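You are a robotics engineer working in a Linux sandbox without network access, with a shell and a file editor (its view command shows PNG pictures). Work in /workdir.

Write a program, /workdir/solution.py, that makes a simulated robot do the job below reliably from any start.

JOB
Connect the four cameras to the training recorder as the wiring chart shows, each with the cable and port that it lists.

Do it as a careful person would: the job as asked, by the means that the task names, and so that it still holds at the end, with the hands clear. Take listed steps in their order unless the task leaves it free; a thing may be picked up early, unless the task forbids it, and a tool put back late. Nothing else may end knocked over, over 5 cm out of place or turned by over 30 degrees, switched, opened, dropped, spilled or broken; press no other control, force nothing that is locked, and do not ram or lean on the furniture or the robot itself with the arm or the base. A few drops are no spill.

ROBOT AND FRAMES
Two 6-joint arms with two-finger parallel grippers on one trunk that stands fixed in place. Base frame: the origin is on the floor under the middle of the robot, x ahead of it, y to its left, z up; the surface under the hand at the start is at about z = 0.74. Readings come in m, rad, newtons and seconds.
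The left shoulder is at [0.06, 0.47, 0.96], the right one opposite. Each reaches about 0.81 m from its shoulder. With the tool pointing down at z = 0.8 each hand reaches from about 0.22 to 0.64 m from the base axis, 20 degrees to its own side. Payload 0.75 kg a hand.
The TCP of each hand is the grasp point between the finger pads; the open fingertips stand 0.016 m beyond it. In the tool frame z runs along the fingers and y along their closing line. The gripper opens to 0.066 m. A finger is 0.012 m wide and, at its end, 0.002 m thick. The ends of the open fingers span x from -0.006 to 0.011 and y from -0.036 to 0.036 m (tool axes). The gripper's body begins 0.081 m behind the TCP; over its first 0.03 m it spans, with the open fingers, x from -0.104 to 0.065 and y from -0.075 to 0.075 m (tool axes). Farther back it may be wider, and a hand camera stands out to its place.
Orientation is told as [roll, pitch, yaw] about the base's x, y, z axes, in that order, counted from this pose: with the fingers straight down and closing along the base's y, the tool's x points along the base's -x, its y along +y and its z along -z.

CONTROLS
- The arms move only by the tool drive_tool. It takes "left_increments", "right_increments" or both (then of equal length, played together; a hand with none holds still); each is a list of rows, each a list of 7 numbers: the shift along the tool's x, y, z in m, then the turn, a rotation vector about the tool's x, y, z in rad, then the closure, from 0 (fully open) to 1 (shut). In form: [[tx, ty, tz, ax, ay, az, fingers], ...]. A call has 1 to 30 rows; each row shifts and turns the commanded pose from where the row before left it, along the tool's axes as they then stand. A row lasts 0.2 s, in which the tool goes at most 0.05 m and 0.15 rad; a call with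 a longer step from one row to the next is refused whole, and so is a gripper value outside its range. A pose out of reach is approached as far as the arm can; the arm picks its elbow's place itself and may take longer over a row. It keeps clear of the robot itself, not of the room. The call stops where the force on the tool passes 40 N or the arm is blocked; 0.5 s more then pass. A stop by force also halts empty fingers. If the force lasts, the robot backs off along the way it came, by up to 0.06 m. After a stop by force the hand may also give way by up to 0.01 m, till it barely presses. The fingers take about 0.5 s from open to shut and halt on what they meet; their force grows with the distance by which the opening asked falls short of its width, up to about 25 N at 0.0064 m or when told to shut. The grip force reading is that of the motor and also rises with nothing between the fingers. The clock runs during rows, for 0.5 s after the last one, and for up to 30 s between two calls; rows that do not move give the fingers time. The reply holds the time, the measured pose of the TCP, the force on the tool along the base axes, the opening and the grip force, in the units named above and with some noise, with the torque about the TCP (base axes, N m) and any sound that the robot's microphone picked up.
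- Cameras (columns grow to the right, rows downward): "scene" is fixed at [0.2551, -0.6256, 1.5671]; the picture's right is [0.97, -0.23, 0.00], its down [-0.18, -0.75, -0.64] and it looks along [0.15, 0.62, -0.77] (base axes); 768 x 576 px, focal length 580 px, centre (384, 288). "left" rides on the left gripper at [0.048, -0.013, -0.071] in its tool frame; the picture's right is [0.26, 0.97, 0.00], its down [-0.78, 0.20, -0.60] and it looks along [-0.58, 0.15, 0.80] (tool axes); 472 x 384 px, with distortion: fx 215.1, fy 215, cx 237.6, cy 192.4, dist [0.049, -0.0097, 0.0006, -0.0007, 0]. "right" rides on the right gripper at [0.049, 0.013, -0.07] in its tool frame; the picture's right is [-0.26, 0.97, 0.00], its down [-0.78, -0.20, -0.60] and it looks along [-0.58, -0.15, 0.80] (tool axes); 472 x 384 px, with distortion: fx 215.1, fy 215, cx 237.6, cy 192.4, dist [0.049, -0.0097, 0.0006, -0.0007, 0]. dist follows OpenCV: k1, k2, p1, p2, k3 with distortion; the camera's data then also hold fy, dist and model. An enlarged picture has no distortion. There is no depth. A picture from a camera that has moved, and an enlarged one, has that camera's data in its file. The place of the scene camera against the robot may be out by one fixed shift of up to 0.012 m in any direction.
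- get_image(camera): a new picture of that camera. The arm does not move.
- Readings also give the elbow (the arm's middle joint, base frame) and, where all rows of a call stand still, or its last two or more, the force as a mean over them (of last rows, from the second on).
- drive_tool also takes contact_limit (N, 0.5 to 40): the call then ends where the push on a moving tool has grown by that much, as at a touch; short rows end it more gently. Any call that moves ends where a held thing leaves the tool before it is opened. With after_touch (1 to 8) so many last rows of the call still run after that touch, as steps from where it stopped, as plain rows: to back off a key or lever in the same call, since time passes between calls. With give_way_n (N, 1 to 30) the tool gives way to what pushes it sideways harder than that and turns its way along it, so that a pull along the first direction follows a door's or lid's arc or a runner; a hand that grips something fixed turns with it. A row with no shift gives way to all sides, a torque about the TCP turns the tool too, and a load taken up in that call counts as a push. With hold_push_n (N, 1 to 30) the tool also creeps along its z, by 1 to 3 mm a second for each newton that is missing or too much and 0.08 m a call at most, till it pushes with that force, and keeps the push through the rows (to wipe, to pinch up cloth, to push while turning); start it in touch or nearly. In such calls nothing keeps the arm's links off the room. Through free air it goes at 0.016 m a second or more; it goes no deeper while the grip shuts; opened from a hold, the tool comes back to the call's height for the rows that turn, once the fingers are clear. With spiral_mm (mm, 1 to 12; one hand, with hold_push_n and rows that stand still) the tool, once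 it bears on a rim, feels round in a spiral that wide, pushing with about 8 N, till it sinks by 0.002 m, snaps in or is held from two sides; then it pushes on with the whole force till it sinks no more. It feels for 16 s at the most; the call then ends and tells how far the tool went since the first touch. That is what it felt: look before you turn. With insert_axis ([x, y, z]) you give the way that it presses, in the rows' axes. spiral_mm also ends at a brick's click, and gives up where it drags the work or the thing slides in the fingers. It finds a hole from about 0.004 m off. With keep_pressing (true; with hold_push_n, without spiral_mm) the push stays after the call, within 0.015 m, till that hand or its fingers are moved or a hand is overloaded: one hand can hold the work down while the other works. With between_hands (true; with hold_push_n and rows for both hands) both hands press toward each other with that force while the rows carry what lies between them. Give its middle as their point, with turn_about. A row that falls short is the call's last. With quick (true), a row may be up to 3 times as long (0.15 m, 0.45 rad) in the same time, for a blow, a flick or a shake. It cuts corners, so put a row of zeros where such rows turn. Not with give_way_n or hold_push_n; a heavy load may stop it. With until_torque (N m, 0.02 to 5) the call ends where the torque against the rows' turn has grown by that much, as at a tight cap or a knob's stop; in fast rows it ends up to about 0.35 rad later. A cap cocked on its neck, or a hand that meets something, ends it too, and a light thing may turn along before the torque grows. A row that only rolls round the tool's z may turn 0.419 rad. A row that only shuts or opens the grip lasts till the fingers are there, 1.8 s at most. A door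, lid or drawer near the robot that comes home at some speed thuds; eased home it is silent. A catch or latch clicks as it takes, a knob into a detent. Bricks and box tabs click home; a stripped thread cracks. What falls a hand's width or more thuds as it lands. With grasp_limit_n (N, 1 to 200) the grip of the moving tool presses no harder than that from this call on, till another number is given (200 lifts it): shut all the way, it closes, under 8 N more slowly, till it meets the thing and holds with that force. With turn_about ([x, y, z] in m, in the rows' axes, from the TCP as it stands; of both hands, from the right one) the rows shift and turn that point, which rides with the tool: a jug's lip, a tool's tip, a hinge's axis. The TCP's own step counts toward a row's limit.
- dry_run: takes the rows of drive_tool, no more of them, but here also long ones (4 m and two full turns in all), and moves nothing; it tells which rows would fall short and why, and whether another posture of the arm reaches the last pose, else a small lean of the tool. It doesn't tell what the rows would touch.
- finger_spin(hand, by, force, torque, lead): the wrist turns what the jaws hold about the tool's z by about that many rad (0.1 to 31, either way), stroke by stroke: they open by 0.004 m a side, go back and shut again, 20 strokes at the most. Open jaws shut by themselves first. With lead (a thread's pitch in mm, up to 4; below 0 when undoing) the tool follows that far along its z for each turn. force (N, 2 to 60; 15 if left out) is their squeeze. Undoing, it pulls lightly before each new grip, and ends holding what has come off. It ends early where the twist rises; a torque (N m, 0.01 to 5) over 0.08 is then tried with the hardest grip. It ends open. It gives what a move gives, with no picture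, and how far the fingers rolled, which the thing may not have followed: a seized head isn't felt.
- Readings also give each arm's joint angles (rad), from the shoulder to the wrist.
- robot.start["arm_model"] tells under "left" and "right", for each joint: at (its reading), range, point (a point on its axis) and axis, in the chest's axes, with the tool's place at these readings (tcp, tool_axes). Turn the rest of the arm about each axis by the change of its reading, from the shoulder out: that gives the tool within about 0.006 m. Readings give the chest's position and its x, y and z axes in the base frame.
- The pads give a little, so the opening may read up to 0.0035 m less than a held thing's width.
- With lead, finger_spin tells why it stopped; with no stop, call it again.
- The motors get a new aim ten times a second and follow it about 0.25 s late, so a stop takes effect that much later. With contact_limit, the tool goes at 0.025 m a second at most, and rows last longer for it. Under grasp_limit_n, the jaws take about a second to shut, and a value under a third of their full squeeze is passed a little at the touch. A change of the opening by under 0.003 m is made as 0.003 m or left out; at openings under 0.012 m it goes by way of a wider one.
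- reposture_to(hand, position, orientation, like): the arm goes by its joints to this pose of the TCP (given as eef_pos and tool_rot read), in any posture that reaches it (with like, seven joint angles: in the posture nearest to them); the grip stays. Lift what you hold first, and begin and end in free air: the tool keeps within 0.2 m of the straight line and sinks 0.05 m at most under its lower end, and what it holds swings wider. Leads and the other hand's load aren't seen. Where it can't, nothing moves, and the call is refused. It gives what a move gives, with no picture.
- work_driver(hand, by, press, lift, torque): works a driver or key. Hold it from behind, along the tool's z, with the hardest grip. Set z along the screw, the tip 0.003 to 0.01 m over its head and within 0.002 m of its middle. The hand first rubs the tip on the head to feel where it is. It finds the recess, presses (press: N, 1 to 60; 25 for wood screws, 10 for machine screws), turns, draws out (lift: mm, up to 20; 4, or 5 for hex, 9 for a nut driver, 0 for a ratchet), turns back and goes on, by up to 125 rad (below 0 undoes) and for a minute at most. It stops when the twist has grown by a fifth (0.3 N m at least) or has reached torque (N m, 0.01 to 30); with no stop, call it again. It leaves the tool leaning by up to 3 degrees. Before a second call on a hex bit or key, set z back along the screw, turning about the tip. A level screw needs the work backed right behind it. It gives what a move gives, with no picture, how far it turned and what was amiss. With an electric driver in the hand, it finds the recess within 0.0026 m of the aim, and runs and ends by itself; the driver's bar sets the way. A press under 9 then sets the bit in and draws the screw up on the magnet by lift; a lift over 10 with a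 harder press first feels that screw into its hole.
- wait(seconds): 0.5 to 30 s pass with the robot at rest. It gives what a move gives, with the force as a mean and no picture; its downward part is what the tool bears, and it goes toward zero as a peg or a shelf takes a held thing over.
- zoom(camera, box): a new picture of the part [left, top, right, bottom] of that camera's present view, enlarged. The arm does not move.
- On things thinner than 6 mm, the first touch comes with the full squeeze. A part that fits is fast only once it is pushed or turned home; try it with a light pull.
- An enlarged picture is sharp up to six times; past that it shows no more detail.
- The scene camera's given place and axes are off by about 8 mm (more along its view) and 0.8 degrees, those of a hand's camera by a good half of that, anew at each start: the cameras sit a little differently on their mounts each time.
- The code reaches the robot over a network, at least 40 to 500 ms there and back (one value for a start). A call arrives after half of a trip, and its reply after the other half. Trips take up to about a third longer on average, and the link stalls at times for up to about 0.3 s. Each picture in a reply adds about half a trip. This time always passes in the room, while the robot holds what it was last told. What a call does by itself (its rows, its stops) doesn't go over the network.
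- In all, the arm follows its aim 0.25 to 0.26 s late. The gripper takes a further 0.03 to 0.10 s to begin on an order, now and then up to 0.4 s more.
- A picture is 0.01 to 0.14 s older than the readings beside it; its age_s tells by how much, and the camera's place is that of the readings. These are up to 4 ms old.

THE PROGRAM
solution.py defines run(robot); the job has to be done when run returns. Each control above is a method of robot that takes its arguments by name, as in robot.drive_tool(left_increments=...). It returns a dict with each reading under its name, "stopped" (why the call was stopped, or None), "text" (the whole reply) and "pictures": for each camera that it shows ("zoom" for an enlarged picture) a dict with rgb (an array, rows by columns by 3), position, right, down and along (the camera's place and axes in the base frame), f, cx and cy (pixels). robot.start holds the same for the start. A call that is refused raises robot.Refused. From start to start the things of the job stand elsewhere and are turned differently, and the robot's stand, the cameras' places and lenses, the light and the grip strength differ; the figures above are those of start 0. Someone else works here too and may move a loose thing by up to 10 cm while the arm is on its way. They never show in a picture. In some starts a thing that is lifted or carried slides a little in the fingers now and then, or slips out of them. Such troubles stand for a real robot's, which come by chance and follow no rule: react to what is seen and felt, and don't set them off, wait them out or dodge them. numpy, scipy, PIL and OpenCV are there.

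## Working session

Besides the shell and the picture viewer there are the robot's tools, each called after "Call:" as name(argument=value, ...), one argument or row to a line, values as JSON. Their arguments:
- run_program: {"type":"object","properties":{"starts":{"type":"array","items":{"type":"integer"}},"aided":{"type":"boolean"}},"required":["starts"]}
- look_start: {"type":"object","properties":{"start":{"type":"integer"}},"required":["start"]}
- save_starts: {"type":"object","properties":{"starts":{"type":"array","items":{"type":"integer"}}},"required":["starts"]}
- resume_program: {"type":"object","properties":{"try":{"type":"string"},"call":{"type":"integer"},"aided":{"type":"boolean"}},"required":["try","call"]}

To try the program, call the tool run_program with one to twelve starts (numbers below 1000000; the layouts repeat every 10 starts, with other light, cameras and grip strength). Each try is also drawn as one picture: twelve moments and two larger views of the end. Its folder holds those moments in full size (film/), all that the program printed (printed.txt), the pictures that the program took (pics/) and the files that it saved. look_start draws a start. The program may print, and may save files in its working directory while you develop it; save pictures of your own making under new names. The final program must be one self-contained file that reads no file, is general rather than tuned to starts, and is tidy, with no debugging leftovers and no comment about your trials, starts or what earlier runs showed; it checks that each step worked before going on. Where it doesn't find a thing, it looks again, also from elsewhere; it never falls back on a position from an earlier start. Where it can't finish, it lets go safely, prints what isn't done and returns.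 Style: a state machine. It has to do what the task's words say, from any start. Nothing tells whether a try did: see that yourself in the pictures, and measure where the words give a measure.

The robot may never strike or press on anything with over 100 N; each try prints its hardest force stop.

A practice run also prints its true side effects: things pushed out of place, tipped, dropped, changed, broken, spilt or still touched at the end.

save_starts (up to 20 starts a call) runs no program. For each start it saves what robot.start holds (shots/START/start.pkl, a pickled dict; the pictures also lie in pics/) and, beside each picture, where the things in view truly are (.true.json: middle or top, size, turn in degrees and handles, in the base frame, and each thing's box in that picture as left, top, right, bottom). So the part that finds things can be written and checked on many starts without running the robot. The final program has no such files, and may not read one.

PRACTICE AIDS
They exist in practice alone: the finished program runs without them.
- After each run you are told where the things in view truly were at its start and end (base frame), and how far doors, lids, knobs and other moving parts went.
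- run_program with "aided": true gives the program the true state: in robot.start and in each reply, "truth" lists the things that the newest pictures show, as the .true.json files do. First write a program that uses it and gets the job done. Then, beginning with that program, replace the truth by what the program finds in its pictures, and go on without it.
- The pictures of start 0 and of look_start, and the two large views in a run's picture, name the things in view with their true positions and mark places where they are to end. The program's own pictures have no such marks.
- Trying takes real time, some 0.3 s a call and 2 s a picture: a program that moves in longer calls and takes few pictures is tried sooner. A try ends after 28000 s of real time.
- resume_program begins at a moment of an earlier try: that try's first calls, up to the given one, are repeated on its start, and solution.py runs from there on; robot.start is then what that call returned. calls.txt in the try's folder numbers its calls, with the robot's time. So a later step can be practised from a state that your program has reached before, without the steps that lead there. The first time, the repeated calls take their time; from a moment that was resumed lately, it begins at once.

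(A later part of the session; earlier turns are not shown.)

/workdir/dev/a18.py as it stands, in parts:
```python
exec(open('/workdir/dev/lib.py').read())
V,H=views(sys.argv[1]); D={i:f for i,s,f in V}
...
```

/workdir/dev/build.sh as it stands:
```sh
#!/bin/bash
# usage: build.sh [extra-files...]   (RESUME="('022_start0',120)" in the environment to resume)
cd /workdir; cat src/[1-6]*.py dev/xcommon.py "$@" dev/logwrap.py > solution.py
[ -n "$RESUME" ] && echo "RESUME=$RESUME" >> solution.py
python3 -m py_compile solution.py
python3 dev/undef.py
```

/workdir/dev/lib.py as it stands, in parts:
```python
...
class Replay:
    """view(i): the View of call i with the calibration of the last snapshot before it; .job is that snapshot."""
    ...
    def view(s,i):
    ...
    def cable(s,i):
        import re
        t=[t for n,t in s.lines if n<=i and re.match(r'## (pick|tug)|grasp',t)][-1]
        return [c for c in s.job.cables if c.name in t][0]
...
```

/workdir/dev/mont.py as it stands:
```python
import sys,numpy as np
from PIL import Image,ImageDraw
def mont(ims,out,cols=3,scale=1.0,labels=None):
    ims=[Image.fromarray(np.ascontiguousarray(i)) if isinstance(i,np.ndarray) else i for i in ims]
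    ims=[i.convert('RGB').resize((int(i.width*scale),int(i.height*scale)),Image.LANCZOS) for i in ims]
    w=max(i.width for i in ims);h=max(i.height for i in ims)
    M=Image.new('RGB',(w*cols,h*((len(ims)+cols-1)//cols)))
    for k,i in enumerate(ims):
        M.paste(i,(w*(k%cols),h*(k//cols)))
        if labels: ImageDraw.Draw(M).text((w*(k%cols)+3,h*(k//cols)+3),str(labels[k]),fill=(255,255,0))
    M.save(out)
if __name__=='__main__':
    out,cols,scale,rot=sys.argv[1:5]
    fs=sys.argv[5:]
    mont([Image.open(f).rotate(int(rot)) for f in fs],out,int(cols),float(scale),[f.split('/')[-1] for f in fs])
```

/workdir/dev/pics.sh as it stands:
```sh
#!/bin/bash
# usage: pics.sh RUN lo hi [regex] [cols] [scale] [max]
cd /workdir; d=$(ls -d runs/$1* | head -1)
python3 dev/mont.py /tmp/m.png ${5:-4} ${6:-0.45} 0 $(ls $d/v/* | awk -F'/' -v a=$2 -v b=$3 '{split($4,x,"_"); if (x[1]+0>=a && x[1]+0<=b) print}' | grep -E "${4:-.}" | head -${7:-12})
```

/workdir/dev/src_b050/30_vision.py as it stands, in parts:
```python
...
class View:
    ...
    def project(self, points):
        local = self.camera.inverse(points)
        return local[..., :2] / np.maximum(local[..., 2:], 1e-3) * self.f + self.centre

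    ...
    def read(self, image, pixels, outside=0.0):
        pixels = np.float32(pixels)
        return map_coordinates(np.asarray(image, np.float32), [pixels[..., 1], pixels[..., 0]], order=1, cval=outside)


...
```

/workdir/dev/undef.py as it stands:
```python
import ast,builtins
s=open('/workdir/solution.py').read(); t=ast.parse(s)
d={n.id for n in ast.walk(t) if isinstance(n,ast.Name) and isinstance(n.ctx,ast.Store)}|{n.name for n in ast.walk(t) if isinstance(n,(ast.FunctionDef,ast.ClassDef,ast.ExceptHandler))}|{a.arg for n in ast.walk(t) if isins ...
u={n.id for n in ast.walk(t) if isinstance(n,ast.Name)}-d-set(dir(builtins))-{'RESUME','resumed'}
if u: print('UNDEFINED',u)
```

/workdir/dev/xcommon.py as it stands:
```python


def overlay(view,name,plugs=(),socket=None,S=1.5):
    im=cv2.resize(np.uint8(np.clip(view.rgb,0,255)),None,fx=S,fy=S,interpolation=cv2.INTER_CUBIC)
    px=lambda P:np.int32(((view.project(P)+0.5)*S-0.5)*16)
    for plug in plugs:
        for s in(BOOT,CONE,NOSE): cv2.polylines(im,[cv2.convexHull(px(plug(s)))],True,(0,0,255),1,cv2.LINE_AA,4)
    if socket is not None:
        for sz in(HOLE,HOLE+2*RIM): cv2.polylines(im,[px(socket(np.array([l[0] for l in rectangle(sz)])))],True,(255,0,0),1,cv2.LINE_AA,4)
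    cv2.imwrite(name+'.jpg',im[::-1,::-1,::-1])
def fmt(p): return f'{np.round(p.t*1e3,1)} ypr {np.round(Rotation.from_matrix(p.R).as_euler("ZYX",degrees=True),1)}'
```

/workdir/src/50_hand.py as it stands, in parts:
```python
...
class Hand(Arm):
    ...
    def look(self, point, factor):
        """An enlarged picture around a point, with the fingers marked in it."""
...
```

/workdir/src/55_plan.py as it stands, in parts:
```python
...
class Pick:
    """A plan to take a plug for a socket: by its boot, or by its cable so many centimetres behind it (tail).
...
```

View /tmp/m.png

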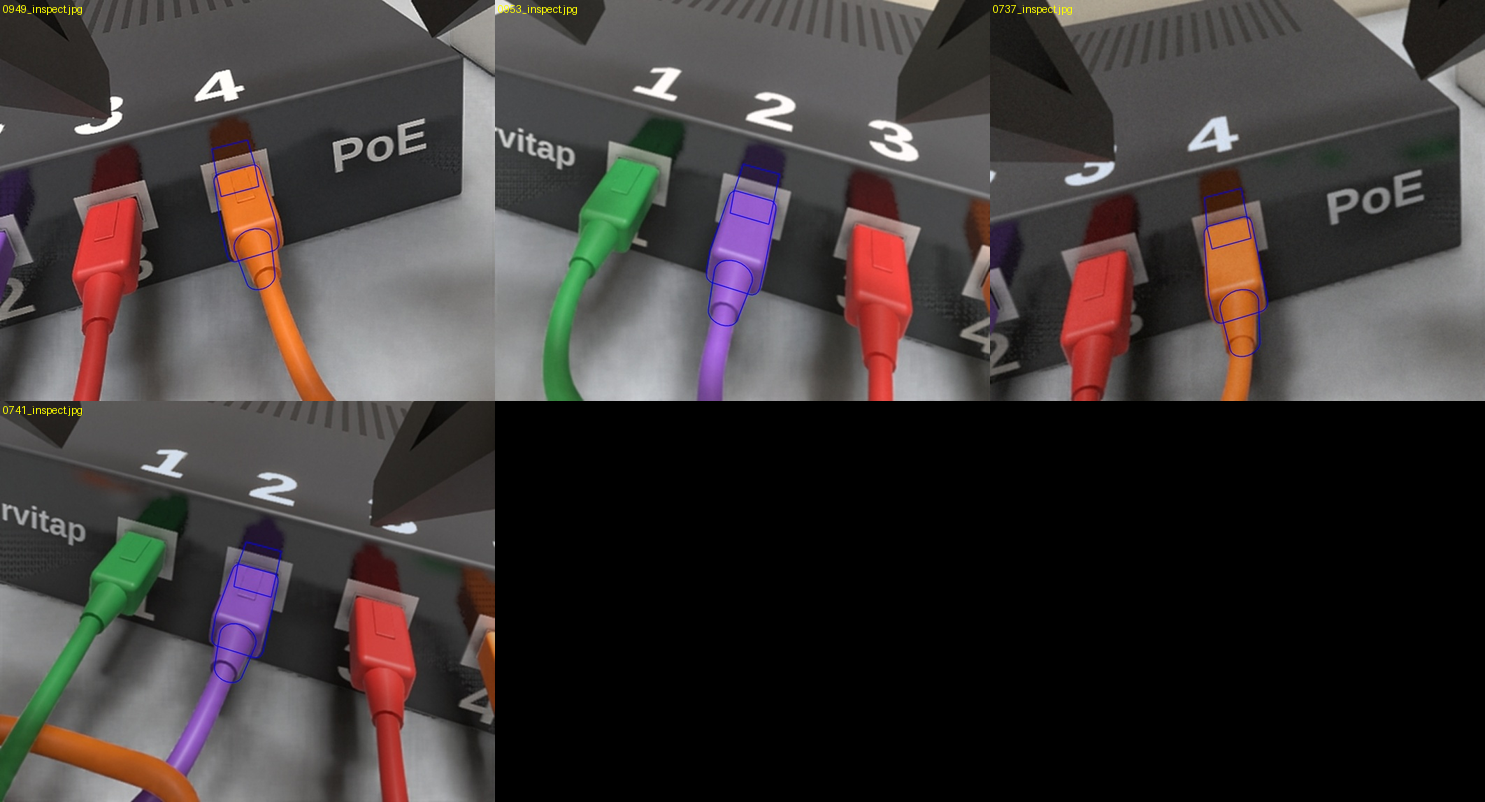

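```bash
cd /workdir && for s in 141 146 149 153 159; do python3 dev/brief.py 050_start$s | cut -c1-130; done
```

```text
== 050_start141
65 Pc R (25,0,9) d25 [.231 -.132] 112 g l e HOME
101 Rc L (21,0,0) d21 [.254 .142] -92 g l e HOME
140 Oc L (25,0,0) r [.302 .074] -56 g l >(37.-6.-6.)
164 Oc R (25,0,0) d25 [.369 -.06 ] -56 g l e HOME
202 Gc R (25,0,0) r [.307 -.112] 104 g l >(35.10.9.)
226 Gc L (25,-42,-9) d25 [.394 -.009] 80 g l e HOME
267 tug Op R 5 (25,0,12) [.518 -.159] -28. w.0034 >(41.8.45.)
288 Op R (25,0,0) d25 [.391 .099] 64 g l e HOME
324 tug Gp R 9 (8,0,-12) [.452 .014] 68. w.0041 >(41.10.75.)
346 tug Gp L 5 (8,0,0) [.452 .008] -44.
359 tug Gp R 7 (8,0,-12) [.452 -.009] 48. w.002 >(33.8.9.)
381 Gp L (21,-30,-17) d21 [.436 .026] 96 g l e HOME
421 Rp L (40,-42,-9) d40 [.219 .193] -76 g l RG >(268.3193.8-9.3) g l e HOME
493 tug Pp R 3 (8,0,0) [.4 -.045] 8. w.0037 >(37.8.75.) !stop
529 tug Pp L 1 (8,0,0) [.323 -.043] 28. w.0037 >(29.4.75.)
567 tug Pp R 3 (8,0,12) [.316 -.008] 36. w.0037 >(35.-6..)
606 tug Pp L 5 (8,0,0) [.192 -.058] -156. w.0037 >(27.-8.-12.)
643 tug Pp R 12 (8,0,0) [.388 -.005] 48. w.0037 >(37.8.75.)
680 tug Pp L 3 (25,0,0) [.191 -.027] -152. w.0034 >(35.-14.-75.)
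702 Pp R (32,15,0) d32 [.328 -.215] -80 g l RG >(311.9-244.-81.6) g l e not home [6.2 3.4 9.8] !stop RG >(312.-244.3-84.) g
781 Pp R (40,0,0) d40 [.341 -.201] -56 g
787 tug Pp R 12 (8,0,-12) [.347 -.204] -88. w.0037 >(39.-14.-3.)
810 tug Pp R 1 (8,0,0) [.369 -.16 ] -4. w.0044 >(41.-10..)
831 tug Pp R 1 (8,0,0) [.403 -.13 ] -28. w.0034 >(33.-12.-3.)
851 tug Pp R 1 (8,0,0) [.329 -.128] -4. w.0034 >(33..-3.)
873 tug Pp L 1 (8,0,0) [.3 -.074] -6. w.0027 >(41.10.15.)
896 Pp R (17,-15,44) d40 [.378 .067] 28
900 Pp L (25,0,-26) d25 [.378 .069] 24 g l e HOME INSPECT
== 050_start146
62 Rc L (25,0,0) d25 [.319 .15 ] -116 g l
90 Rc L (21,0,0) d21 [.33 .277] -96 g l e HOME
126 Pc R (21,0,0) d21 [.351 -.004] 72 g l e HOME
161 Gc R (25,0,0) r [.377 -.067] 124 g l >(37.12.9.)
184 Gc L (21,0,0) d21 [.369 .119] 96 g l e HOME
219 Oc L (32,0,0) r [.483 .238] -60 g l >(41.-12.-75.)
243 Oc R (21,0,0) d21 [.411 -.112] -80 g l e HOME
281 tug Gp L 5 (8,0,-12) [.515 .125] 48. w.0041 >(45.12.6.)
303 Gp L (25,-15,-9) d25 [.502 .059] 44 g l e HOME
341 Pp R (25,0,0) r [.267 .007] 92 g l >(39.2.3.)
365 Pp L (32,-15,0) d32 [.377 .034] 56 g l e !stop !stop !stop HOME
411 tug Rp L 12 (8,0,-12) [.585 .313] 2. !stop w.0074 >(45.-6.-3.)
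432 tug Rp L 5 (8,0,0) [.52 .069] 12. w.0019 >(39.14.6.)
454 Rp R (40,15,9) d40 [.49 -.02] -24 g l give up >(45.10.3.)
482 Rp R (32,42,9) d32 [.499 .02 ] -12
485 tug Rp R 5 (8,0,12) [.502 .013] -12. w.0033 >(41.6.15.)
507 Rp R (32,0,17) d32 [.419 -.01 ] -24 g l e not home [2.3 1.7 9.6] e HOME
566 Op L (25,-15,0) r [.349 .33 ] 140 g l >(31.30.12.)
589 Op L (25,0,9) r [.316 .294] 144 g l >(45.-8.-45.)
612 Op R (25,30,0) d25 [.434 -.051] -68 g l e HOME INSPECT unplugged Gp
686 Gp L (25,0,0) d25 [.419 -.041] -32 g l e HOME INSPECT
== 050_start149
82 Rc L (21,-15,-17) d21 [.23 .142] -96 g l RG >(277.2145.3-96.1) !stop
105 Rc L (21,0,-17) d21 [.247 .137] -92 g l RG >(278.3139.5-93.1) g l RG >(279.1142.8-88.2) g l >(31.14.-75.)
167 Rc L (21,0,0) d21 [.307 .138] -76 g l e !stop HOME
205 Pc R (21,0,0) d21 [.346 -.017] 80 g l e HOME
242 Oc L (25,15,0) r [.332 .324] -96
245 Oc L (32,0,0) r [.395 .226] -68 g l >(35.-8.-75.)
274 Oc R (25,15,0) d25 [.346 -.071] -84 g l e HOME
311 Gc R (25,0,-9) r [.381 -.133] 100 g l >(31.16.75.)
334 Gc L (25,0,0) d25 [.303 .155] 92 g l e HOME
375 Gp R (25,0,0) r [.454 -.121] -12 g l >(31.16.75.)
400 Gp L (25,0,0) d25 [.356 .135] 44 g l e HOME
440 Pp R (25,15,0) r [.267 -.054] 76 g l >(41.2.3.)
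463 Pp L (25,-15,0) d25 [.401 .028] 48 g l e HOME
518 tug Op L 1 (8,0,0) [.337 .094] 92. w.0032 >(29.4.105.)
556 tug Op L 5 (8,0,0) [.348 .057] 88. w.0048 >(43.-2.15.)
577 Op L (40,0,0) d40 [.337 .265] 92
580 tug Op L 1 (8,0,0) [.337 .265] 10. w.0068 >(33.18.12.) !stop
600 tug Op L 1 (8,0,0) [.346 .225] 76. w.001
615 tug Op L 3 (8,0,0) [.346 .225] 8. w.0
630 Op L (25,0,26) r [.34 .226] 60 g l >(41.-10.-6.)
654 tug Op R 3 (8,0,0) [.474 -.124] -36. w.0002
670 tug Op R 1 (8,0,12) [.472 -.117] -44. w.001
686 tug Op R 5 (8,0,0) [.476 -.124] -4. w.0002
719 tug Op L 3 (8,0,0) [.316 .085] 10. w.0029 >(35.4.45.)
741 Op R (8,-30,44) d25 [.498 -.137] -32
745 tug Op R 7 (8,0,0) [.497 -.13 ] -28. w.0009
779 Op R (8,-42,53) d25 [.493 -.133] -36
783 tug Op R 9 (8,0,0) [.498 -.128] -28. w.0007
817 Op R (25,-15,26) d25 [.334 .079] 28
843 Op R (21,0,44) d21 [.336 .083] 36
868 tug Op L 12 (8,0,0) [.497 -.13 ] -44. w.0009
900 Op R (8,-30,44) d25 [.499 -.138] -32 !short
925 tug Op R 1 (8,0,0) [.3 -.042] 112. w.0031 >(27..105.)
963 Op R (21,-30,44) d21 [.477 -.123] -36
967 tug Op R 3 (8,0,0) [.478 -.121] -36. w.0017 >(41.-14.-45.)
988 Op R (25,0,26) d25 [.447 -.138] -48 g l e HOME
1041 tug Rp L 1 (8,0,0) [.388 .085] -8. w.0037 >(37.14.-9.)
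1079 tug Rp L 12 (8,0,0) [.203 .078] -168. w.0034 >(27.-2.-12.) !stop
1116 tug Rp L 5 (8,0,0) [.203 .091] 18. w.0034 >(31.28.105.) !stop
1136 Rp L (40,0,0) d40 [.318 -.108] -100 g l e HOME
== 050_start153
65 Pc R (21,0,9) d21 [.243 -.069] 96 g l e HOME
103 Rc L (21,0,0) d21 [.273 .04 ] -92 g l e HOME
141 Gc R (25,0,0) r [.356 -.048] 72 g l >(39.10.75.)
164 Gc L (25,-30,-9) d25 [.39 -.014] 64 g l e HOME
202 Oc L (25,0,0) r [.381 .151] -76 g l >(39.-10.-75.)
226 Oc R (21,30,9) d21 [.383 -.005] -84 g l RG >(384.-31.6-4.9) g
254 Oc R (25,42,0) d25 [.365 -.022] -84 g l e HOME
293 Gp L (25,-15,0) d25 [.458 .08 ] 36 g l e not home [.7 -3.3 .9] e not home [.5 -5.5 2.9] e not home [.6 -6.5 2.3] e not home [2
380 Gp L (25,0,0) d25 [.423 .147] 32 g l e HOME
417 Pp L (25,15,9) d25 [.252 .107] 76 g l e HOME
454 Rp L (40,-15,-9) d40 [.246 .013] -80 g !short !short !short !short !short l !short
477 Rp L (40,-15,-9) d40 [.246 .013] -80 g !short !short !short l
500 tug Rp L 1 (8,-25,-12) [.246 .013] -8. w.0039 >(27..-9.)
529 Rp L (32,0,9) d32 [.291 .223] -164
532 tug Rp L 3 (8,0,0) [.265 -.002] -92. w.0036 >(41.-6.-45.)
553 Rp L (40,0,0) d40 [.386 -.064] -60 g l e HOME
606 tug Op L 3 (8,25,12) [.479 .097] -64. !route
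632 tug Op L 9 (8,0,12) [.474 .103] -28. w.003 >(41.-10.-75.)
655 Op R (21,15,9) d21 [.443 -.072] -68 g l >(43.-14.-6.)
680 Op L (25,0,26) r [.402 -.085] -92 g l >(35.-12.-75.)
705 tug Op L 1 (8,0,0) [.349 -.1 ] -96. w.0033 >(41.-8.-6.)
725 Op L (25,0,26) r [.372 -.092] -100
728 tug Op L 3 (8,0,0) [.37 -.093] -72. w.003 >(41.-6.-45.)
749 Op L (25,0,26) r [.343 -.067] -108 g l >(33.-14.-9.)
774 tug Op L 9 (8,0,0) [.338 -.083] -124. w.0
808 tug Op L 7 (8,0,0) [.346 -.055] -128. w.0
824 Op L (25,0,9) r [.305 -.072] -116 g l >(33.-12.-9.)
866 tug Op L 7 (8,0,0) [.41 .136] 8. w.0012
901 tug Op L 1 (8,0,0) [.391 .147] 76. w.0036 >(31.16.6.)
923 Op R (-5,0,-44) d25 [.297 -.077] -104
926 tug Op R 3 (8,0,0) [.3 -.071] -104. w.0018 >(33.-22.-12.)
947 Op L (25,0,26) r [.362 -.159] -116 g l >(41.10.15.)
971 tug Op L 7 (8,0,0) [.459 .004] -2. w.0039 >(37.4.-15.)
993 Op L (8,0,-44) d40 [.383 .012] -4
997 Op R (25,15,-17) d25 [.378 .013] -6
1001 Op L (21,0,-35) d40 [.374 .014] -8 g l RG >(361.928.3-37.9) l RG >(36.628.8-37.9) l >(27.-14.-12.)
1042 Op R (17,0,-35) d17 [.278 -.13 ] -104
1045 Op R (21,-15,17) d21 [.279 -.119] -101 g l e HOME INSPECT
== 050_start159
80 Rc L (21,-15,-17) d21 [.231 .143] -96 g l RG >(279.1144.2-96.2) g l e HOME
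131 Pc R (21,0,0) d21 [.348 -.017] 80 g l e HOME
169 Oc L (25,0,0) r [.377 .158] -84 g l >(33.-14.-9.)
193 Oc R (21,30,0) d21 [.368 -.041] -84 g l e HOME
229 Gc R (25,0,-9) r [.38 -.131] 104 g l >(29.8.9.)
253 Gc L (21,0,0) d21 [.281 .076] 100 g l e HOME
291 Gp R (32,0,0) r [.446 -.165] -8 g l >(43.6.45.)
315 Gp L (25,0,0) d25 [.454 .055] 12 g l e HOME
357 Pp R (25,0,0) r [.299 -.052] 64 g l >(31.6.75.)
380 Pp L (25,0,0) d25 [.306 .063] 72 g l e not home [1.5 -4.5 8. ] e HOME
451 tug Op L 26 (8,0,0) [.482 .114] 92. w.004 >(43.-10.-6.) !stop
471 Op L (40,54,0) d40 [.48 .191] -20
474 tug Op L 3 (8,0,12) [.481 .19 ] -16. w.0036 >(43.-4.-3.)
496 Op R (25,30,9) d25 [.416 -.046] -88 g l e not home [.6 5.2 1.7] e HOME
566 tug Rp L 15 (8,0,12) [.413 .115] -96. !stop w.0064 >(35.4.-9.)
606 tug Rp L 1 (8,0,0) [.398 .095] -16.
632 tug Rp L 9 (8,0,0) [.398 .095] -28. w.0034 >(41.16..)
671 Rp L (25,0,0) d25 [.403 .1 ] -48
697 Rp L (25,0,0) d25 [.402 .1 ] -48
723 tug Rp L 1 (25,0,0) [.197 .177] 168. w.0028 >(33.32.105.)
746 Rp L (40,0,0) d40 [.387 .132] -84
749 tug Rp L 1 (8,0,0) [.391 .133] -76. w.0042 >(43.12.-45.)
770 Rp L (25,0,26) r [.445 .125] -60 g l >(27.4.-12.)
793 Rp L (25,0,17) r [.289 .068] -124
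796 Rp L (40,0,-26) d40 [.291 .065] -121 g l RG >(261.568.2-121.1) l RG >(263.568.7-121.1) l >(27.-2.-105.)
846 Rp L (40,0,-26) d40 [.276 -.007] -116 g
857 Rp L (40,0,-26) d40 [.277 -.007] -116 g
868 Rp L (32,0,0) d32 [.276 -.007] -116 g g l e HOME INSPECT
```

```bash
cd /workdir && ls runs/050_start143/v | grep survey | tr '\n' ' ' | sed 's/_survey.jpg//g' | cut -c1-900; dev/pics.sh 050_start143 50 380 survey 4 0.5 20
```

```text
0058 0060 0096 0098 0134 0136 0158 0160 0195 0197 0218 0220 0261 0263 0299 0301 0322 0324 0346 0348 0350 0352 0354 0369 0371 0373 0375 0377 0397 0399 0401 0403 0417 0419 0421 0423 0425 0431 0433 0435 0437 0439 0441 0443 0446 0448 0450 0469 0471 0473 0475 0493 0495 0506 0508 0510 0512 0514 0516 0518 0521 0523 0525 0540 0542 0544 0546 0548 0550 0552 0555 0557 0559 0574 0576 0578 0580 0582 0584 0586 0589 0591 0593 0611 0613 0615 0617 0636 0638 0656 0658 0660 0662 0664 0666 0668 0671 0673 0675 0695 0697 0699 0712 0714 0716 0718 0720 0722 0724 0727 0729 0731 0744 0746 0748 0750 0752 0754 0756 0759 0761 0763 0783 0785 0787 0795 0797 0799 0801 0803 0805 0807 0810 0812 0814 0821 0823 0825 0827 0829 0831 0833 0836 0838 0840 0846 0848 0850 0853 0855 0857 0864 0866 0868 0870 0872 0874 0876 0879 0881 0883 0898 0900 0902 0904 0906 0908 0910 0913 0915 0917 0937 0939 0956 0958 0960 0962 0964 0966 0968 
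```

View /tmp/m.png

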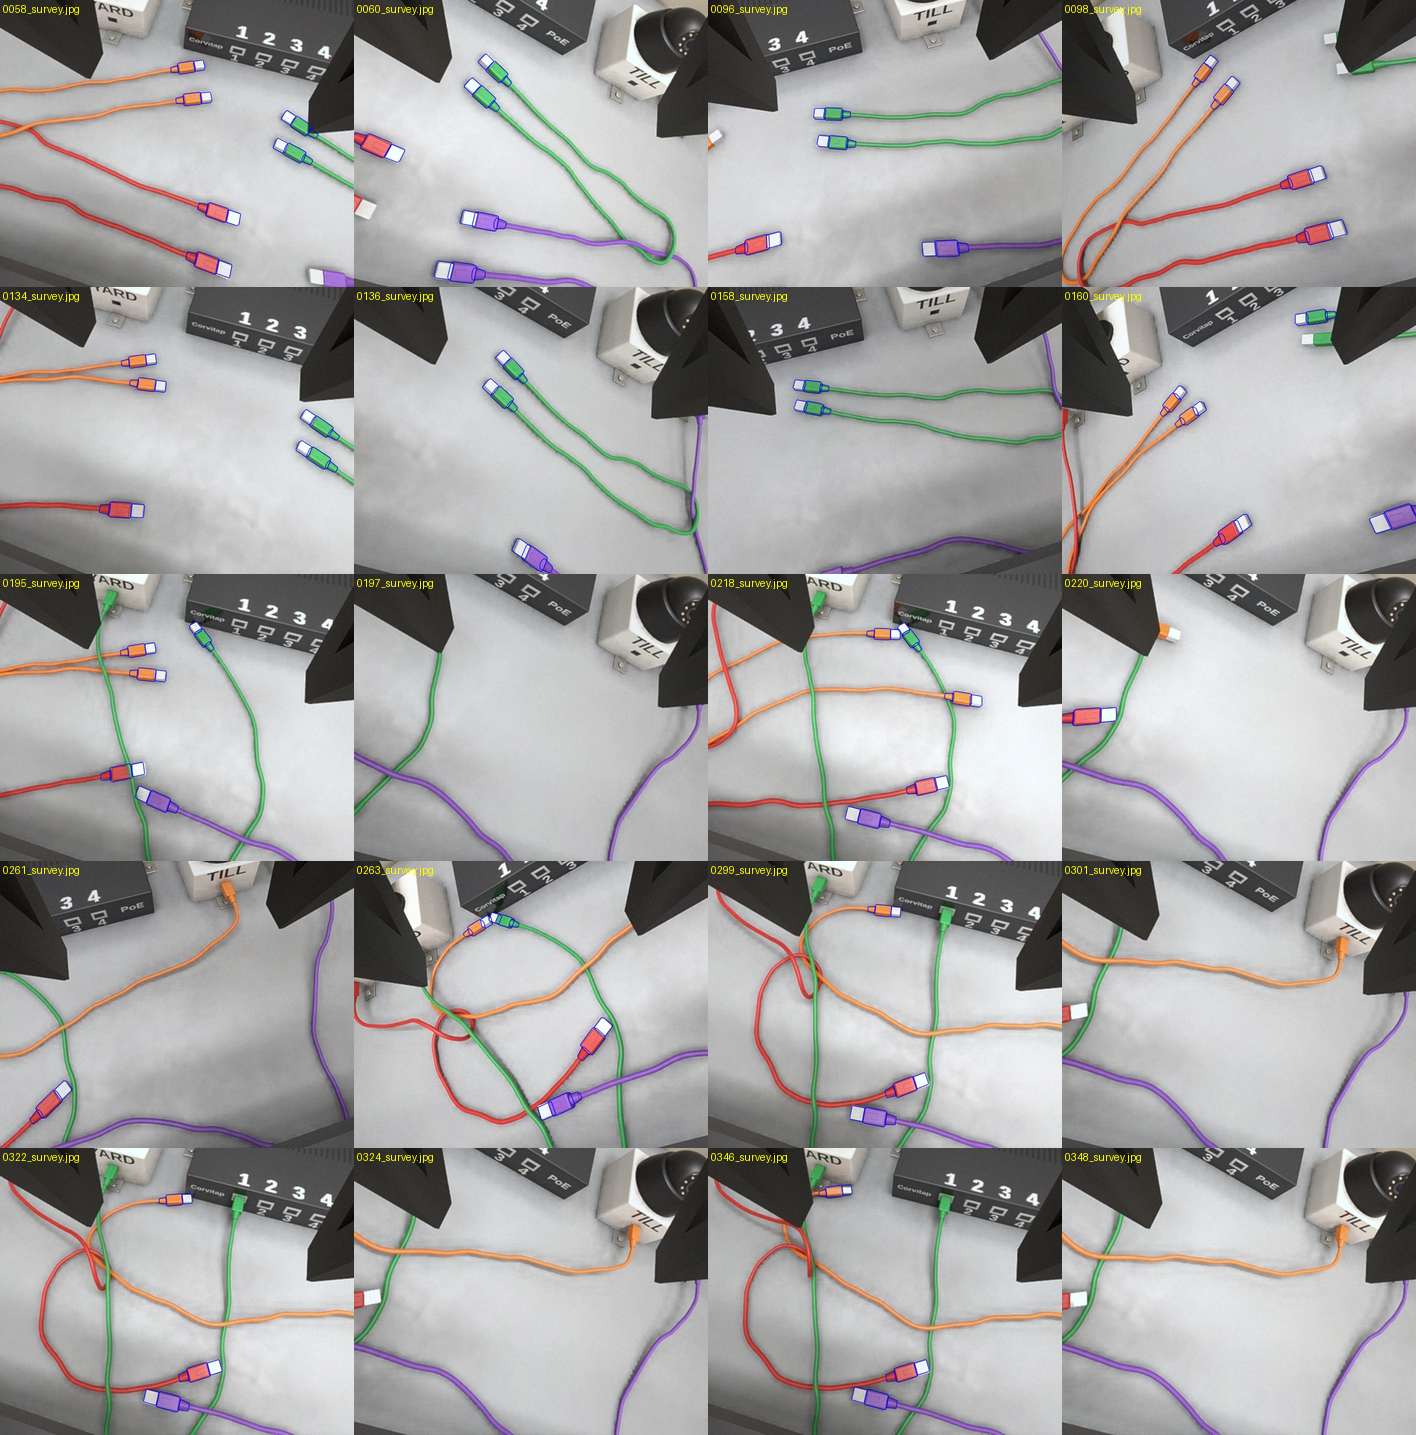

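```bash
cd /workdir && cat dev/lib.py | head -60; ls runs/050_start141/pics | head -8; ls shots 2>/dev/null | head -30
```

```text
import pickle,glob,sys,os,json
import numpy as np,cv2
np.set_printoptions(precision=1,suppress=True,linewidth=220)
src=''.join(open(f).read() for f in sorted(glob.glob('/workdir/src/*.py')))
exec(compile(src,'src','exec'),globals())
exec(open('/workdir/dev/xcommon.py').read(),globals())
sys.path.insert(0,'/workdir/dev')
from mont import mont
def load(run):
    d=glob.glob(f'/workdir/runs/{run}*')[0]
    return pickle.load(open(d+"/log.pkl","rb"))[:2]
def pic(reply,cam='zoom'):
    p=dict(reply['pictures'][cam])
    if isinstance(p['rgb'],bytes): p['rgb']=cv2.imdecode(np.frombuffer(p['rgb'],np.uint8),1)
    return p
def views(run):
    """(index, side, View with fingers/tool) for each zoom of a run; calibrations are redone."""
    start,log=load(run); rd=dict(start)
    class Rb:
        def zoom(s,camera,box): return {'pictures':{'zoom':pic(s.e[3])}}
    rb=Rb(); rb.start=start; H={s:Hand(rb,s,rd) for s in('left','right')}; done=set(); out=[]
    for i,e in enumerate(log):
        if e[1]: continue
        if e[0]=='zoom' and e[2]['camera']!='scene':
            rb.e=e; h=H[e[2]['camera']]
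            if h.side not in done:
                if h.calibrate(): done.add(h.side)
            out.append((i+1,h.side,(lambda h=h,e=e,r=dict(rd),o=h.offset,w=h.white:_look(rb,h,e,r,o,w))))
        elif e[0]!='dry_run': rd.update(e[3])
    return out,H
def _look(rb,h,e,r,o,w):
    rb.e=e; h.readings=r; h.offset,h.white=o,w
    return h.look(np.array([.4,0,.75]),2)
dbg=say=shot=checkpoint=lambda *a,**k:None
import io as _io
class _U(pickle.Unpickler):
    def persistent_load(s,n): return globals()[n]
def snap(run,idx=None):
    d=glob.glob(f'/workdir/runs/{run}*')[0]
    start,log,snaps=pickle.load(open(d+'/log.pkl','rb'))
    k=sorted(snaps)[0] if idx is None else idx
    return _U(_io.BytesIO(snaps[k][1])).load()
class Replay:
    """view(i): the View of call i with the calibration of the last snapshot before it; .job is that snapshot."""
    def __init__(s,run):
        s.dir=glob.glob(f'/workdir/runs/{run}*')[0]
        s.start,s.log,s.snaps=pickle.load(open(s.dir+'/log.pkl','rb'))
        s.lines=[(int(l[1:l.index(']')]),l[l.index(']')+1:].strip()) for l in open(s.dir+'/dbg.txt') if l.startswith('[')]
        s.base=s.lines[0][0] if s.lines[0][1].startswith('-- survey') or s.lines[0][1].startswith('-- inspect') else 0
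    def zoom(s,camera,box): return {'pictures':{'zoom':pic(s.e[3])}}
    def view(s,i):
        k=max(k for k in s.snaps if k<=i); s.job=_U(_io.BytesIO(s.snaps[k][1])).load()
        for h in s.job.hands:
            if isinstance(h.offset,np.ndarray): h.offset=Pose(h.offset)
        rd=s.job.hand.readings
        for e in s.log[k-s.base:i-s.base]:
            if e[0]!='zoom': rd.update(e[3])
        s.e=s.log[i-1-s.base]; s.hand=[h for h in s.job.hands if h.side==s.e[2]['camera']][0]; s.hand.robot=s
        return s.hand.look(np.array([.4,0,.75]),2)
    def cable(s,i):
000_left.json
000_left.png
000_right.json
000_right.png
000_scene.json
000_scene.png
005_zoom.json
005_zoom.png
0
1
10
11
12
13
14
15
16
17
18
19
2
3
4
5
6
7
8
9
```

```bash
cd /workdir && cat > /tmp/top.py <<'EOF'
import sys,json,cv2,numpy as np
sys.path.insert(0,'/workdir/dev')
exec(open('/workdir/dev/lib.py').read())
def topview(view,S=900):
    xs=np.arange(0.56,0.12,-1/S); ys=np.arange(0.56,-0.56,-1/S)
    P=np.stack([np.repeat(xs[:,None],len(ys),1),np.repeat(ys[None],len(xs),0),np.full((len(xs),len(ys)),0.745)],-1).reshape(-1,3)
    px=view.project(P).reshape(len(xs),len(ys),2).astype(np.float32)
    im=cv2.remap(np.uint8(np.clip(view.rgb,0,255)),px[...,0],px[...,1],cv2.INTER_CUBIC)
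    f=cv2.remap(np.uint8(~view.fingers),px[...,0],px[...,1],cv2.INTER_NEAREST) if hasattr(view,'fingers') and view.fingers is not None else np.ones(im.shape[:2],np.uint8)
    return im,f>0
if __name__=='__main__':
    out=[]
    for s in range(10):
        R=Replay(f'050_start14{s}')
        first=min(R.snaps)
        R.view(first+2)
        job=R.job; rd=dict(R.start)
        for h in job.hands: h.readings=rd; h.robot=R
        best=None
        acc=None
        for i,e in enumerate(R.log[:first+5]):
            if e[0]!='zoom': rd.update(e[3]); continue
            R.e=e; h=[h for h in job.hands if h.side==e[2]['camera']][0]
            v=h.look(np.array([.4,0,.75]),2)
            if v.camera.R[2,2]>-0.3: continue
            im,f=topview(v)
            acc=im*0 if acc is None else acc
            acc[f]=im[f]
        cv2.putText(acc,str(s),(5,30),0,1,(255,0,0),2)
        out.append(cv2.resize(acc,None,fx=.7,fy=.7,interpolation=cv2.INTER_AREA))
    cv2.imwrite('/tmp/m.png',np.vstack([np.hstack(out[k:k+2]) for k in range(0,10,2)])[...,::-1])
EOF
cp /tmp/top.py dev/top.py; timeout 550 python3 dev/top.py
```

```text
(no output)
```

View /tmp/m.png

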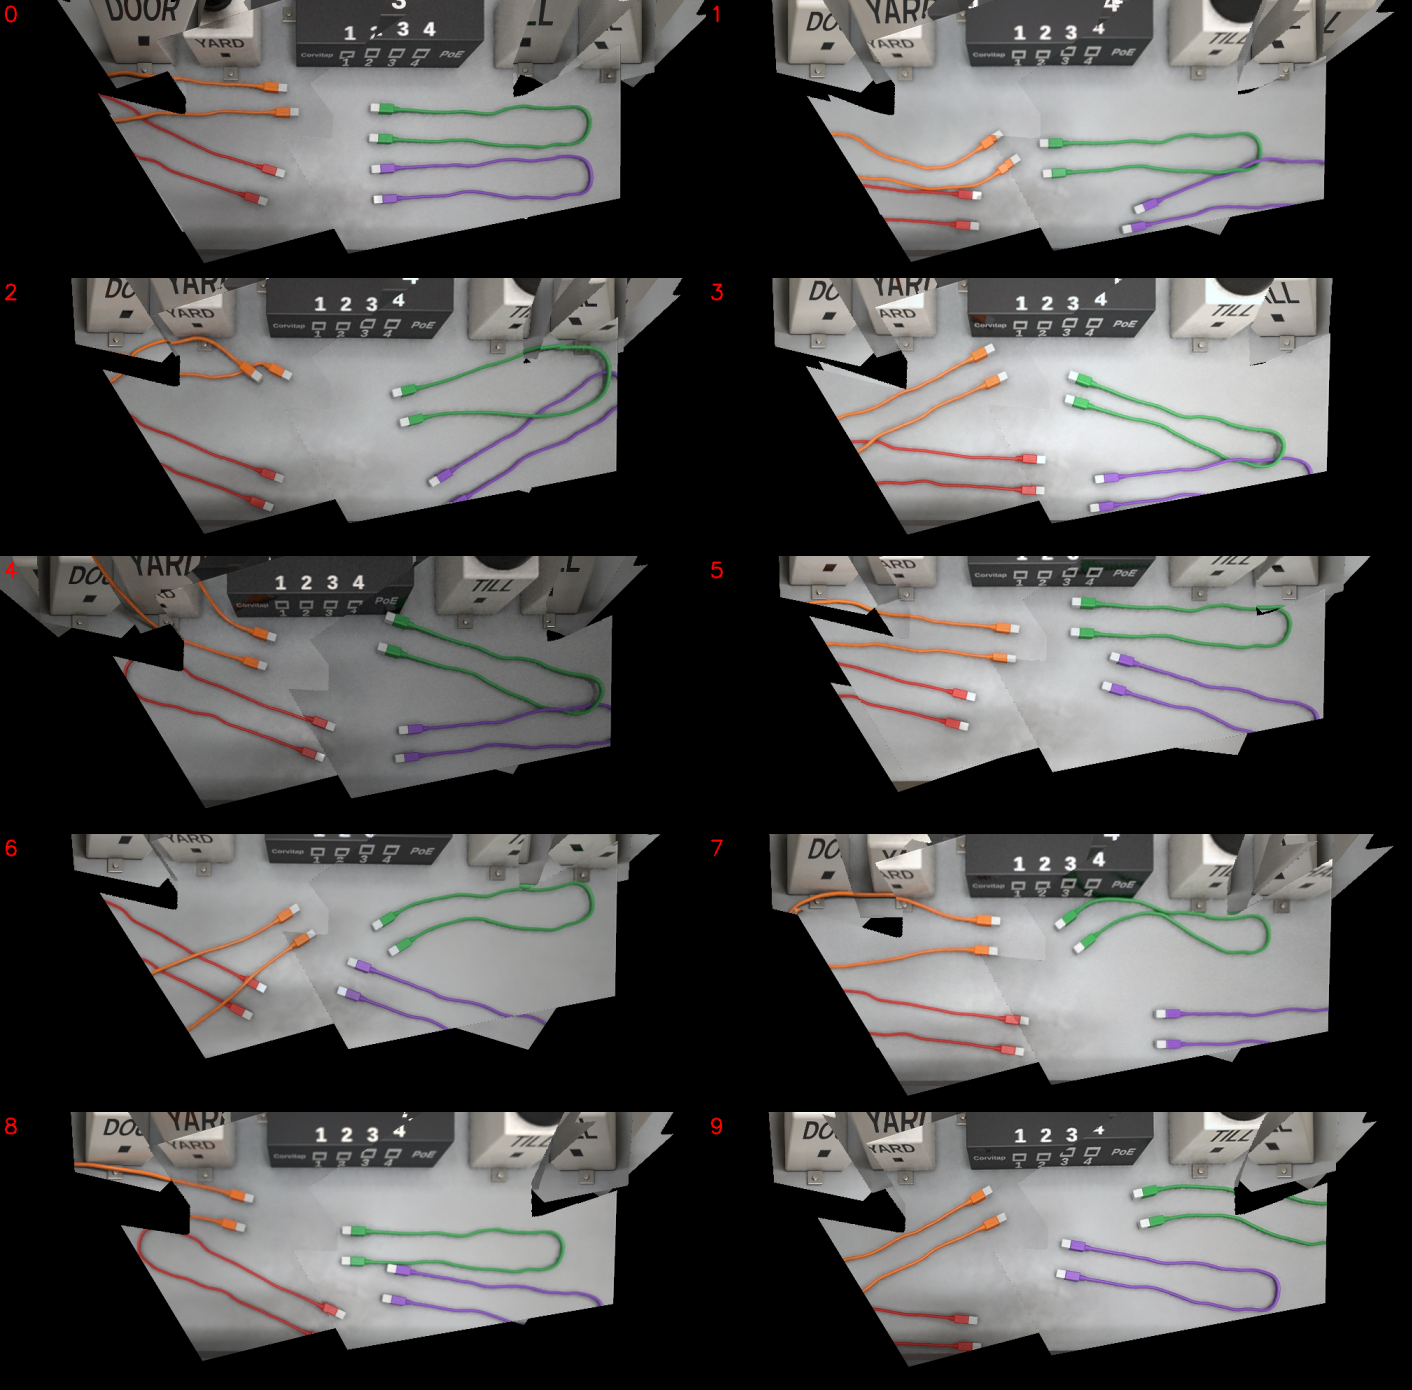

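```bash
cd /workdir && cat > dev/order.py <<'EOF'
TIME_CAP=1600
ORDER=['purple','orange','red','green']
_init=Pick.__init__
def _ordered(self,sighting,socket,*a,**k):
    _init(self,sighting,socket,*a,**k)
    if not socket.begun and not socket.framed:
        ahead=self.origin[0]+(sighting.mate or self.plug).t[0]
        self.cost+=-60*ahead+15*ORDER.index(self.cable.name)+15
Pick.__init__=_ordered
EOF
dev/build.sh dev/order.py
```

```text
(no output)
```

Call:
run_program(
  starts=[143,149,141,146],
)

```text
start 143: the program ran to its end; ended at 865 s after 533 calls; force stops 5, the hardest at 40 N; side effects: none; picture: runs/051_start143/film.png
truly, at the start (base frame, m): red network cable middle [0.259, 0.229, 0.744]; red plug middle [0.221, 0.047, 0.745], turned 176.0 degrees; red plug middle [0.269, 0.046, 0.745], turned 177.0 degrees; green network cable middle [0.324, -0.207, 0.744]; green plug middle [0.359, -0.03, 0.745], turned -15.0 degrees; green plug middle [0.395, -0.035, 0.745], turned -19.0 degrees; orange network cable middle [0.335, 0.279, 0.744]; orange plug middle [0.394, 0.105, 0.745], turned -156.0 degrees; orange plug middle [0.437, 0.125, 0.745], turned -153.0 degrees; purple network cable middle [0.236, -0.256, 0.744]; purple plug middle [0.196, -0.071, 0.745], turned 8.0 degrees; purple plug middle [0.241, -0.078, 0.745], turned 7.0 degrees
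truly, at the end (base frame, m): red network cable middle [0.304, 0.187, 0.753]; red plug middle [0.457, -0.008, 0.772], turned -91.0 degrees; red plug middle [0.457, 0.38, 0.772], turned -89.0 degrees; green network cable middle [0.353, 0.045, 0.757]; green plug middle [0.457, 0.244, 0.772], turned -88.0 degrees; green plug middle [0.457, 0.064, 0.772], turned -89.0 degrees; orange network cable middle [0.322, -0.085, 0.753]; orange plug middle [0.456, -0.225, 0.772], turned -91.0 degrees; orange plug middle [0.457, -0.044, 0.772], turned -91.0 degrees; purple network cable middle [0.347, -0.118, 0.769]; purple plug middle [0.457, 0.028, 0.772], turned 90.0 degrees; purple plug middle [0.457, -0.359, 0.772], turned -92.0 degrees; teal t-shirt middle [0.321, -0.736, 0.786], its own corners (two of the hem, then the upper outer ends) [[0.364, -0.638, 0.742], [0.345, -0.67, 0.741], [0.281, -0.64, 0.771], [0.296, -0.64, 0.744]], the middle of its top edge [0.3, -0.795, 0.819], 12% lying open

start 149: the program ran to its end; ended at 1665 s after 843 calls; force stops 1, the hardest at 40 N; side effects: none; picture: runs/051_start149/film.png
truly, at the start (base frame, m): red network cable middle [0.222, 0.334, 0.744]; red plug middle [0.184, 0.15, 0.745], turned 177.0 degrees; red plug middle [0.227, 0.156, 0.745], turned 173.0 degrees; green network cable middle [0.388, -0.323, 0.743]; green plug middle [0.375, -0.149, 0.745], turned 12.0 degrees; green plug middle [0.422, -0.139, 0.745], turned 12.0 degrees; orange network cable middle [0.32, 0.281, 0.744]; orange plug middle [0.38, 0.107, 0.745], turned -156.0 degrees; orange plug middle [0.422, 0.128, 0.745], turned -152.0 degrees; purple network cable middle [0.282, -0.201, 0.743]; purple plug middle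 [0.291, -0.017, 0.745], turned -10.0 degrees; purple plug middle [0.338, -0.026, 0.745], turned -10.0 degrees
truly, at the end (base frame, m): red network cable middle [0.411, 0.132, 0.77]; red plug middle [0.457, -0.008, 0.772], turned 89.0 degrees; red plug middle [0.457, 0.38, 0.772], turned 92.0 degrees; green network cable middle [0.29, 0.184, 0.749]; green plug middle [0.457, 0.245, 0.772], turned -88.0 degrees; green plug middle [0.457, 0.064, 0.772], turned -90.0 degrees; orange network cable middle [0.368, -0.059, 0.766]; orange plug middle [0.457, -0.225, 0.772], turned -89.0 degrees; orange plug middle [0.457, -0.043, 0.772], turned 88.0 degrees; purple network cable middle [0.314, -0.175, 0.752]; purple plug middle [0.457, 0.028, 0.772], turned -89.0 degrees; purple plug middle [0.457, -0.36, 0.772], turned -91.0 degrees; teal t-shirt middle [0.321, -0.736, 0.786], its own corners (two of the hem, then the upper outer ends) [[0.364, -0.638, 0.742], [0.346, -0.67, 0.741], [0.281, -0.639, 0.771], [0.296, -0.64, 0.744]], the middle of its top edge [0.3, -0.795, 0.819], 12% lying open

start 141: the program ran to its end; ended at 1154 s after 701 calls; force stops 0; side effects: none; picture: runs/051_start141/film.png
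truly, at the start (base frame, m): red network cable middle [0.252, 0.33, 0.743]; red plug middle [0.213, 0.15, 0.745], turned 175.0 degrees; red plug middle [0.26, 0.146, 0.745], turned 175.0 degrees; green network cable middle [0.324, -0.177, 0.744]; green plug middle [0.292, 0.003, 0.745], turned 5.0 degrees; green plug middle [0.34, 0.008, 0.745], turned 2.0 degrees; orange network cable middle [0.307, 0.268, 0.743]; orange plug middle [0.305, 0.084, 0.745], turned -146.0 degrees; orange plug middle [0.345, 0.11, 0.745], turned -146.0 degrees; purple network cable middle [0.266, -0.307, 0.744]; purple plug middle [0.208, -0.122, 0.745], turned 12.0 degrees; purple plug middle [0.242, -0.141, 0.745], turned 23.0 degrees
truly, at the end (base frame, m): red network cable middle [0.304, 0.184, 0.752]; red plug middle [0.457, -0.008, 0.772], turned -91.0 degrees; red plug middle [0.457, 0.38, 0.772], turned -88.0 degrees; green network cable middle [0.355, 0.065, 0.757]; green plug middle [0.456, 0.245, 0.772], turned -90.0 degrees; green plug middle [0.457, 0.063, 0.772], turned 92.0 degrees; orange network cable middle [0.286, -0.109, 0.75]; orange plug middle [0.456, -0.225, 0.772], turned -90.0 degrees; orange plug middle [0.457, -0.044, 0.772], turned -89.0 degrees; purple network cable middle [0.36, -0.106, 0.758]; purple plug middle [0.457, 0.028, 0.773], turned 89.0 degrees; purple plug middle [0.457, -0.359, 0.772], turned -92.0 degrees; teal t-shirt middle [0.321, -0.736, 0.786], its own corners (two of the hem, then the upper outer ends) [[0.364, -0.638, 0.742], [0.345, -0.67, 0.741], [0.281, -0.64, 0.771], [0.296, -0.64, 0.744]], the middle of its top edge [0.3, -0.795, 0.819], 12% lying open

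start 146: the program ran to its end; ended at 1010 s after 506 calls; force stops 3, the hardest at 40 N; side effects: none; picture: runs/051_start146/film.png
truly, at the start (base frame, m): red network cable middle [0.382, 0.337, 0.743]; red plug middle [0.28, 0.184, 0.745], turned 154.0 degrees; red plug middle [0.323, 0.163, 0.745], turned 154.0 degrees; green network cable middle [0.448, -0.232, 0.743]; green plug middle [0.385, -0.072, 0.745], turned 33.0 degrees; green plug middle [0.425, -0.046, 0.745], turned 33.0 degrees; orange network cable middle [0.317, 0.252, 0.746]; orange plug middle [0.392, 0.085, 0.745], turned -147.0 degrees; orange plug middle [0.432, 0.111, 0.745], turned -147.0 degrees; purple network cable middle [0.271, -0.175, 0.743]; purple plug middle [0.306, 0.006, 0.745], turned -18.0 degrees; purple plug middle [0.351, -0.009, 0.745], turned -18.0 degrees
truly, at the end (base frame, m): red network cable middle [0.354, 0.186, 0.753]; red plug middle [0.507, -0.008, 0.772], turned -90.0 degrees; red plug middle [0.507, 0.379, 0.772], turned -88.0 degrees; green network cable middle [0.335, 0.12, 0.752]; green plug middle [0.507, 0.245, 0.772], turned -89.0 degrees; green plug middle [0.507, 0.064, 0.772], turned -89.0 degrees; orange network cable middle [0.341, -0.084, 0.755]; orange plug middle [0.507, -0.225, 0.772], turned -91.0 degrees; orange plug middle [0.507, -0.044, 0.772], turned -91.0 degrees; purple network cable middle [0.349, -0.169, 0.753]; purple plug middle [0.499, 0.026, 0.772], turned -85.0 degrees; purple plug middle [0.507, -0.36, 0.772], turned -91.0 degrees
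```

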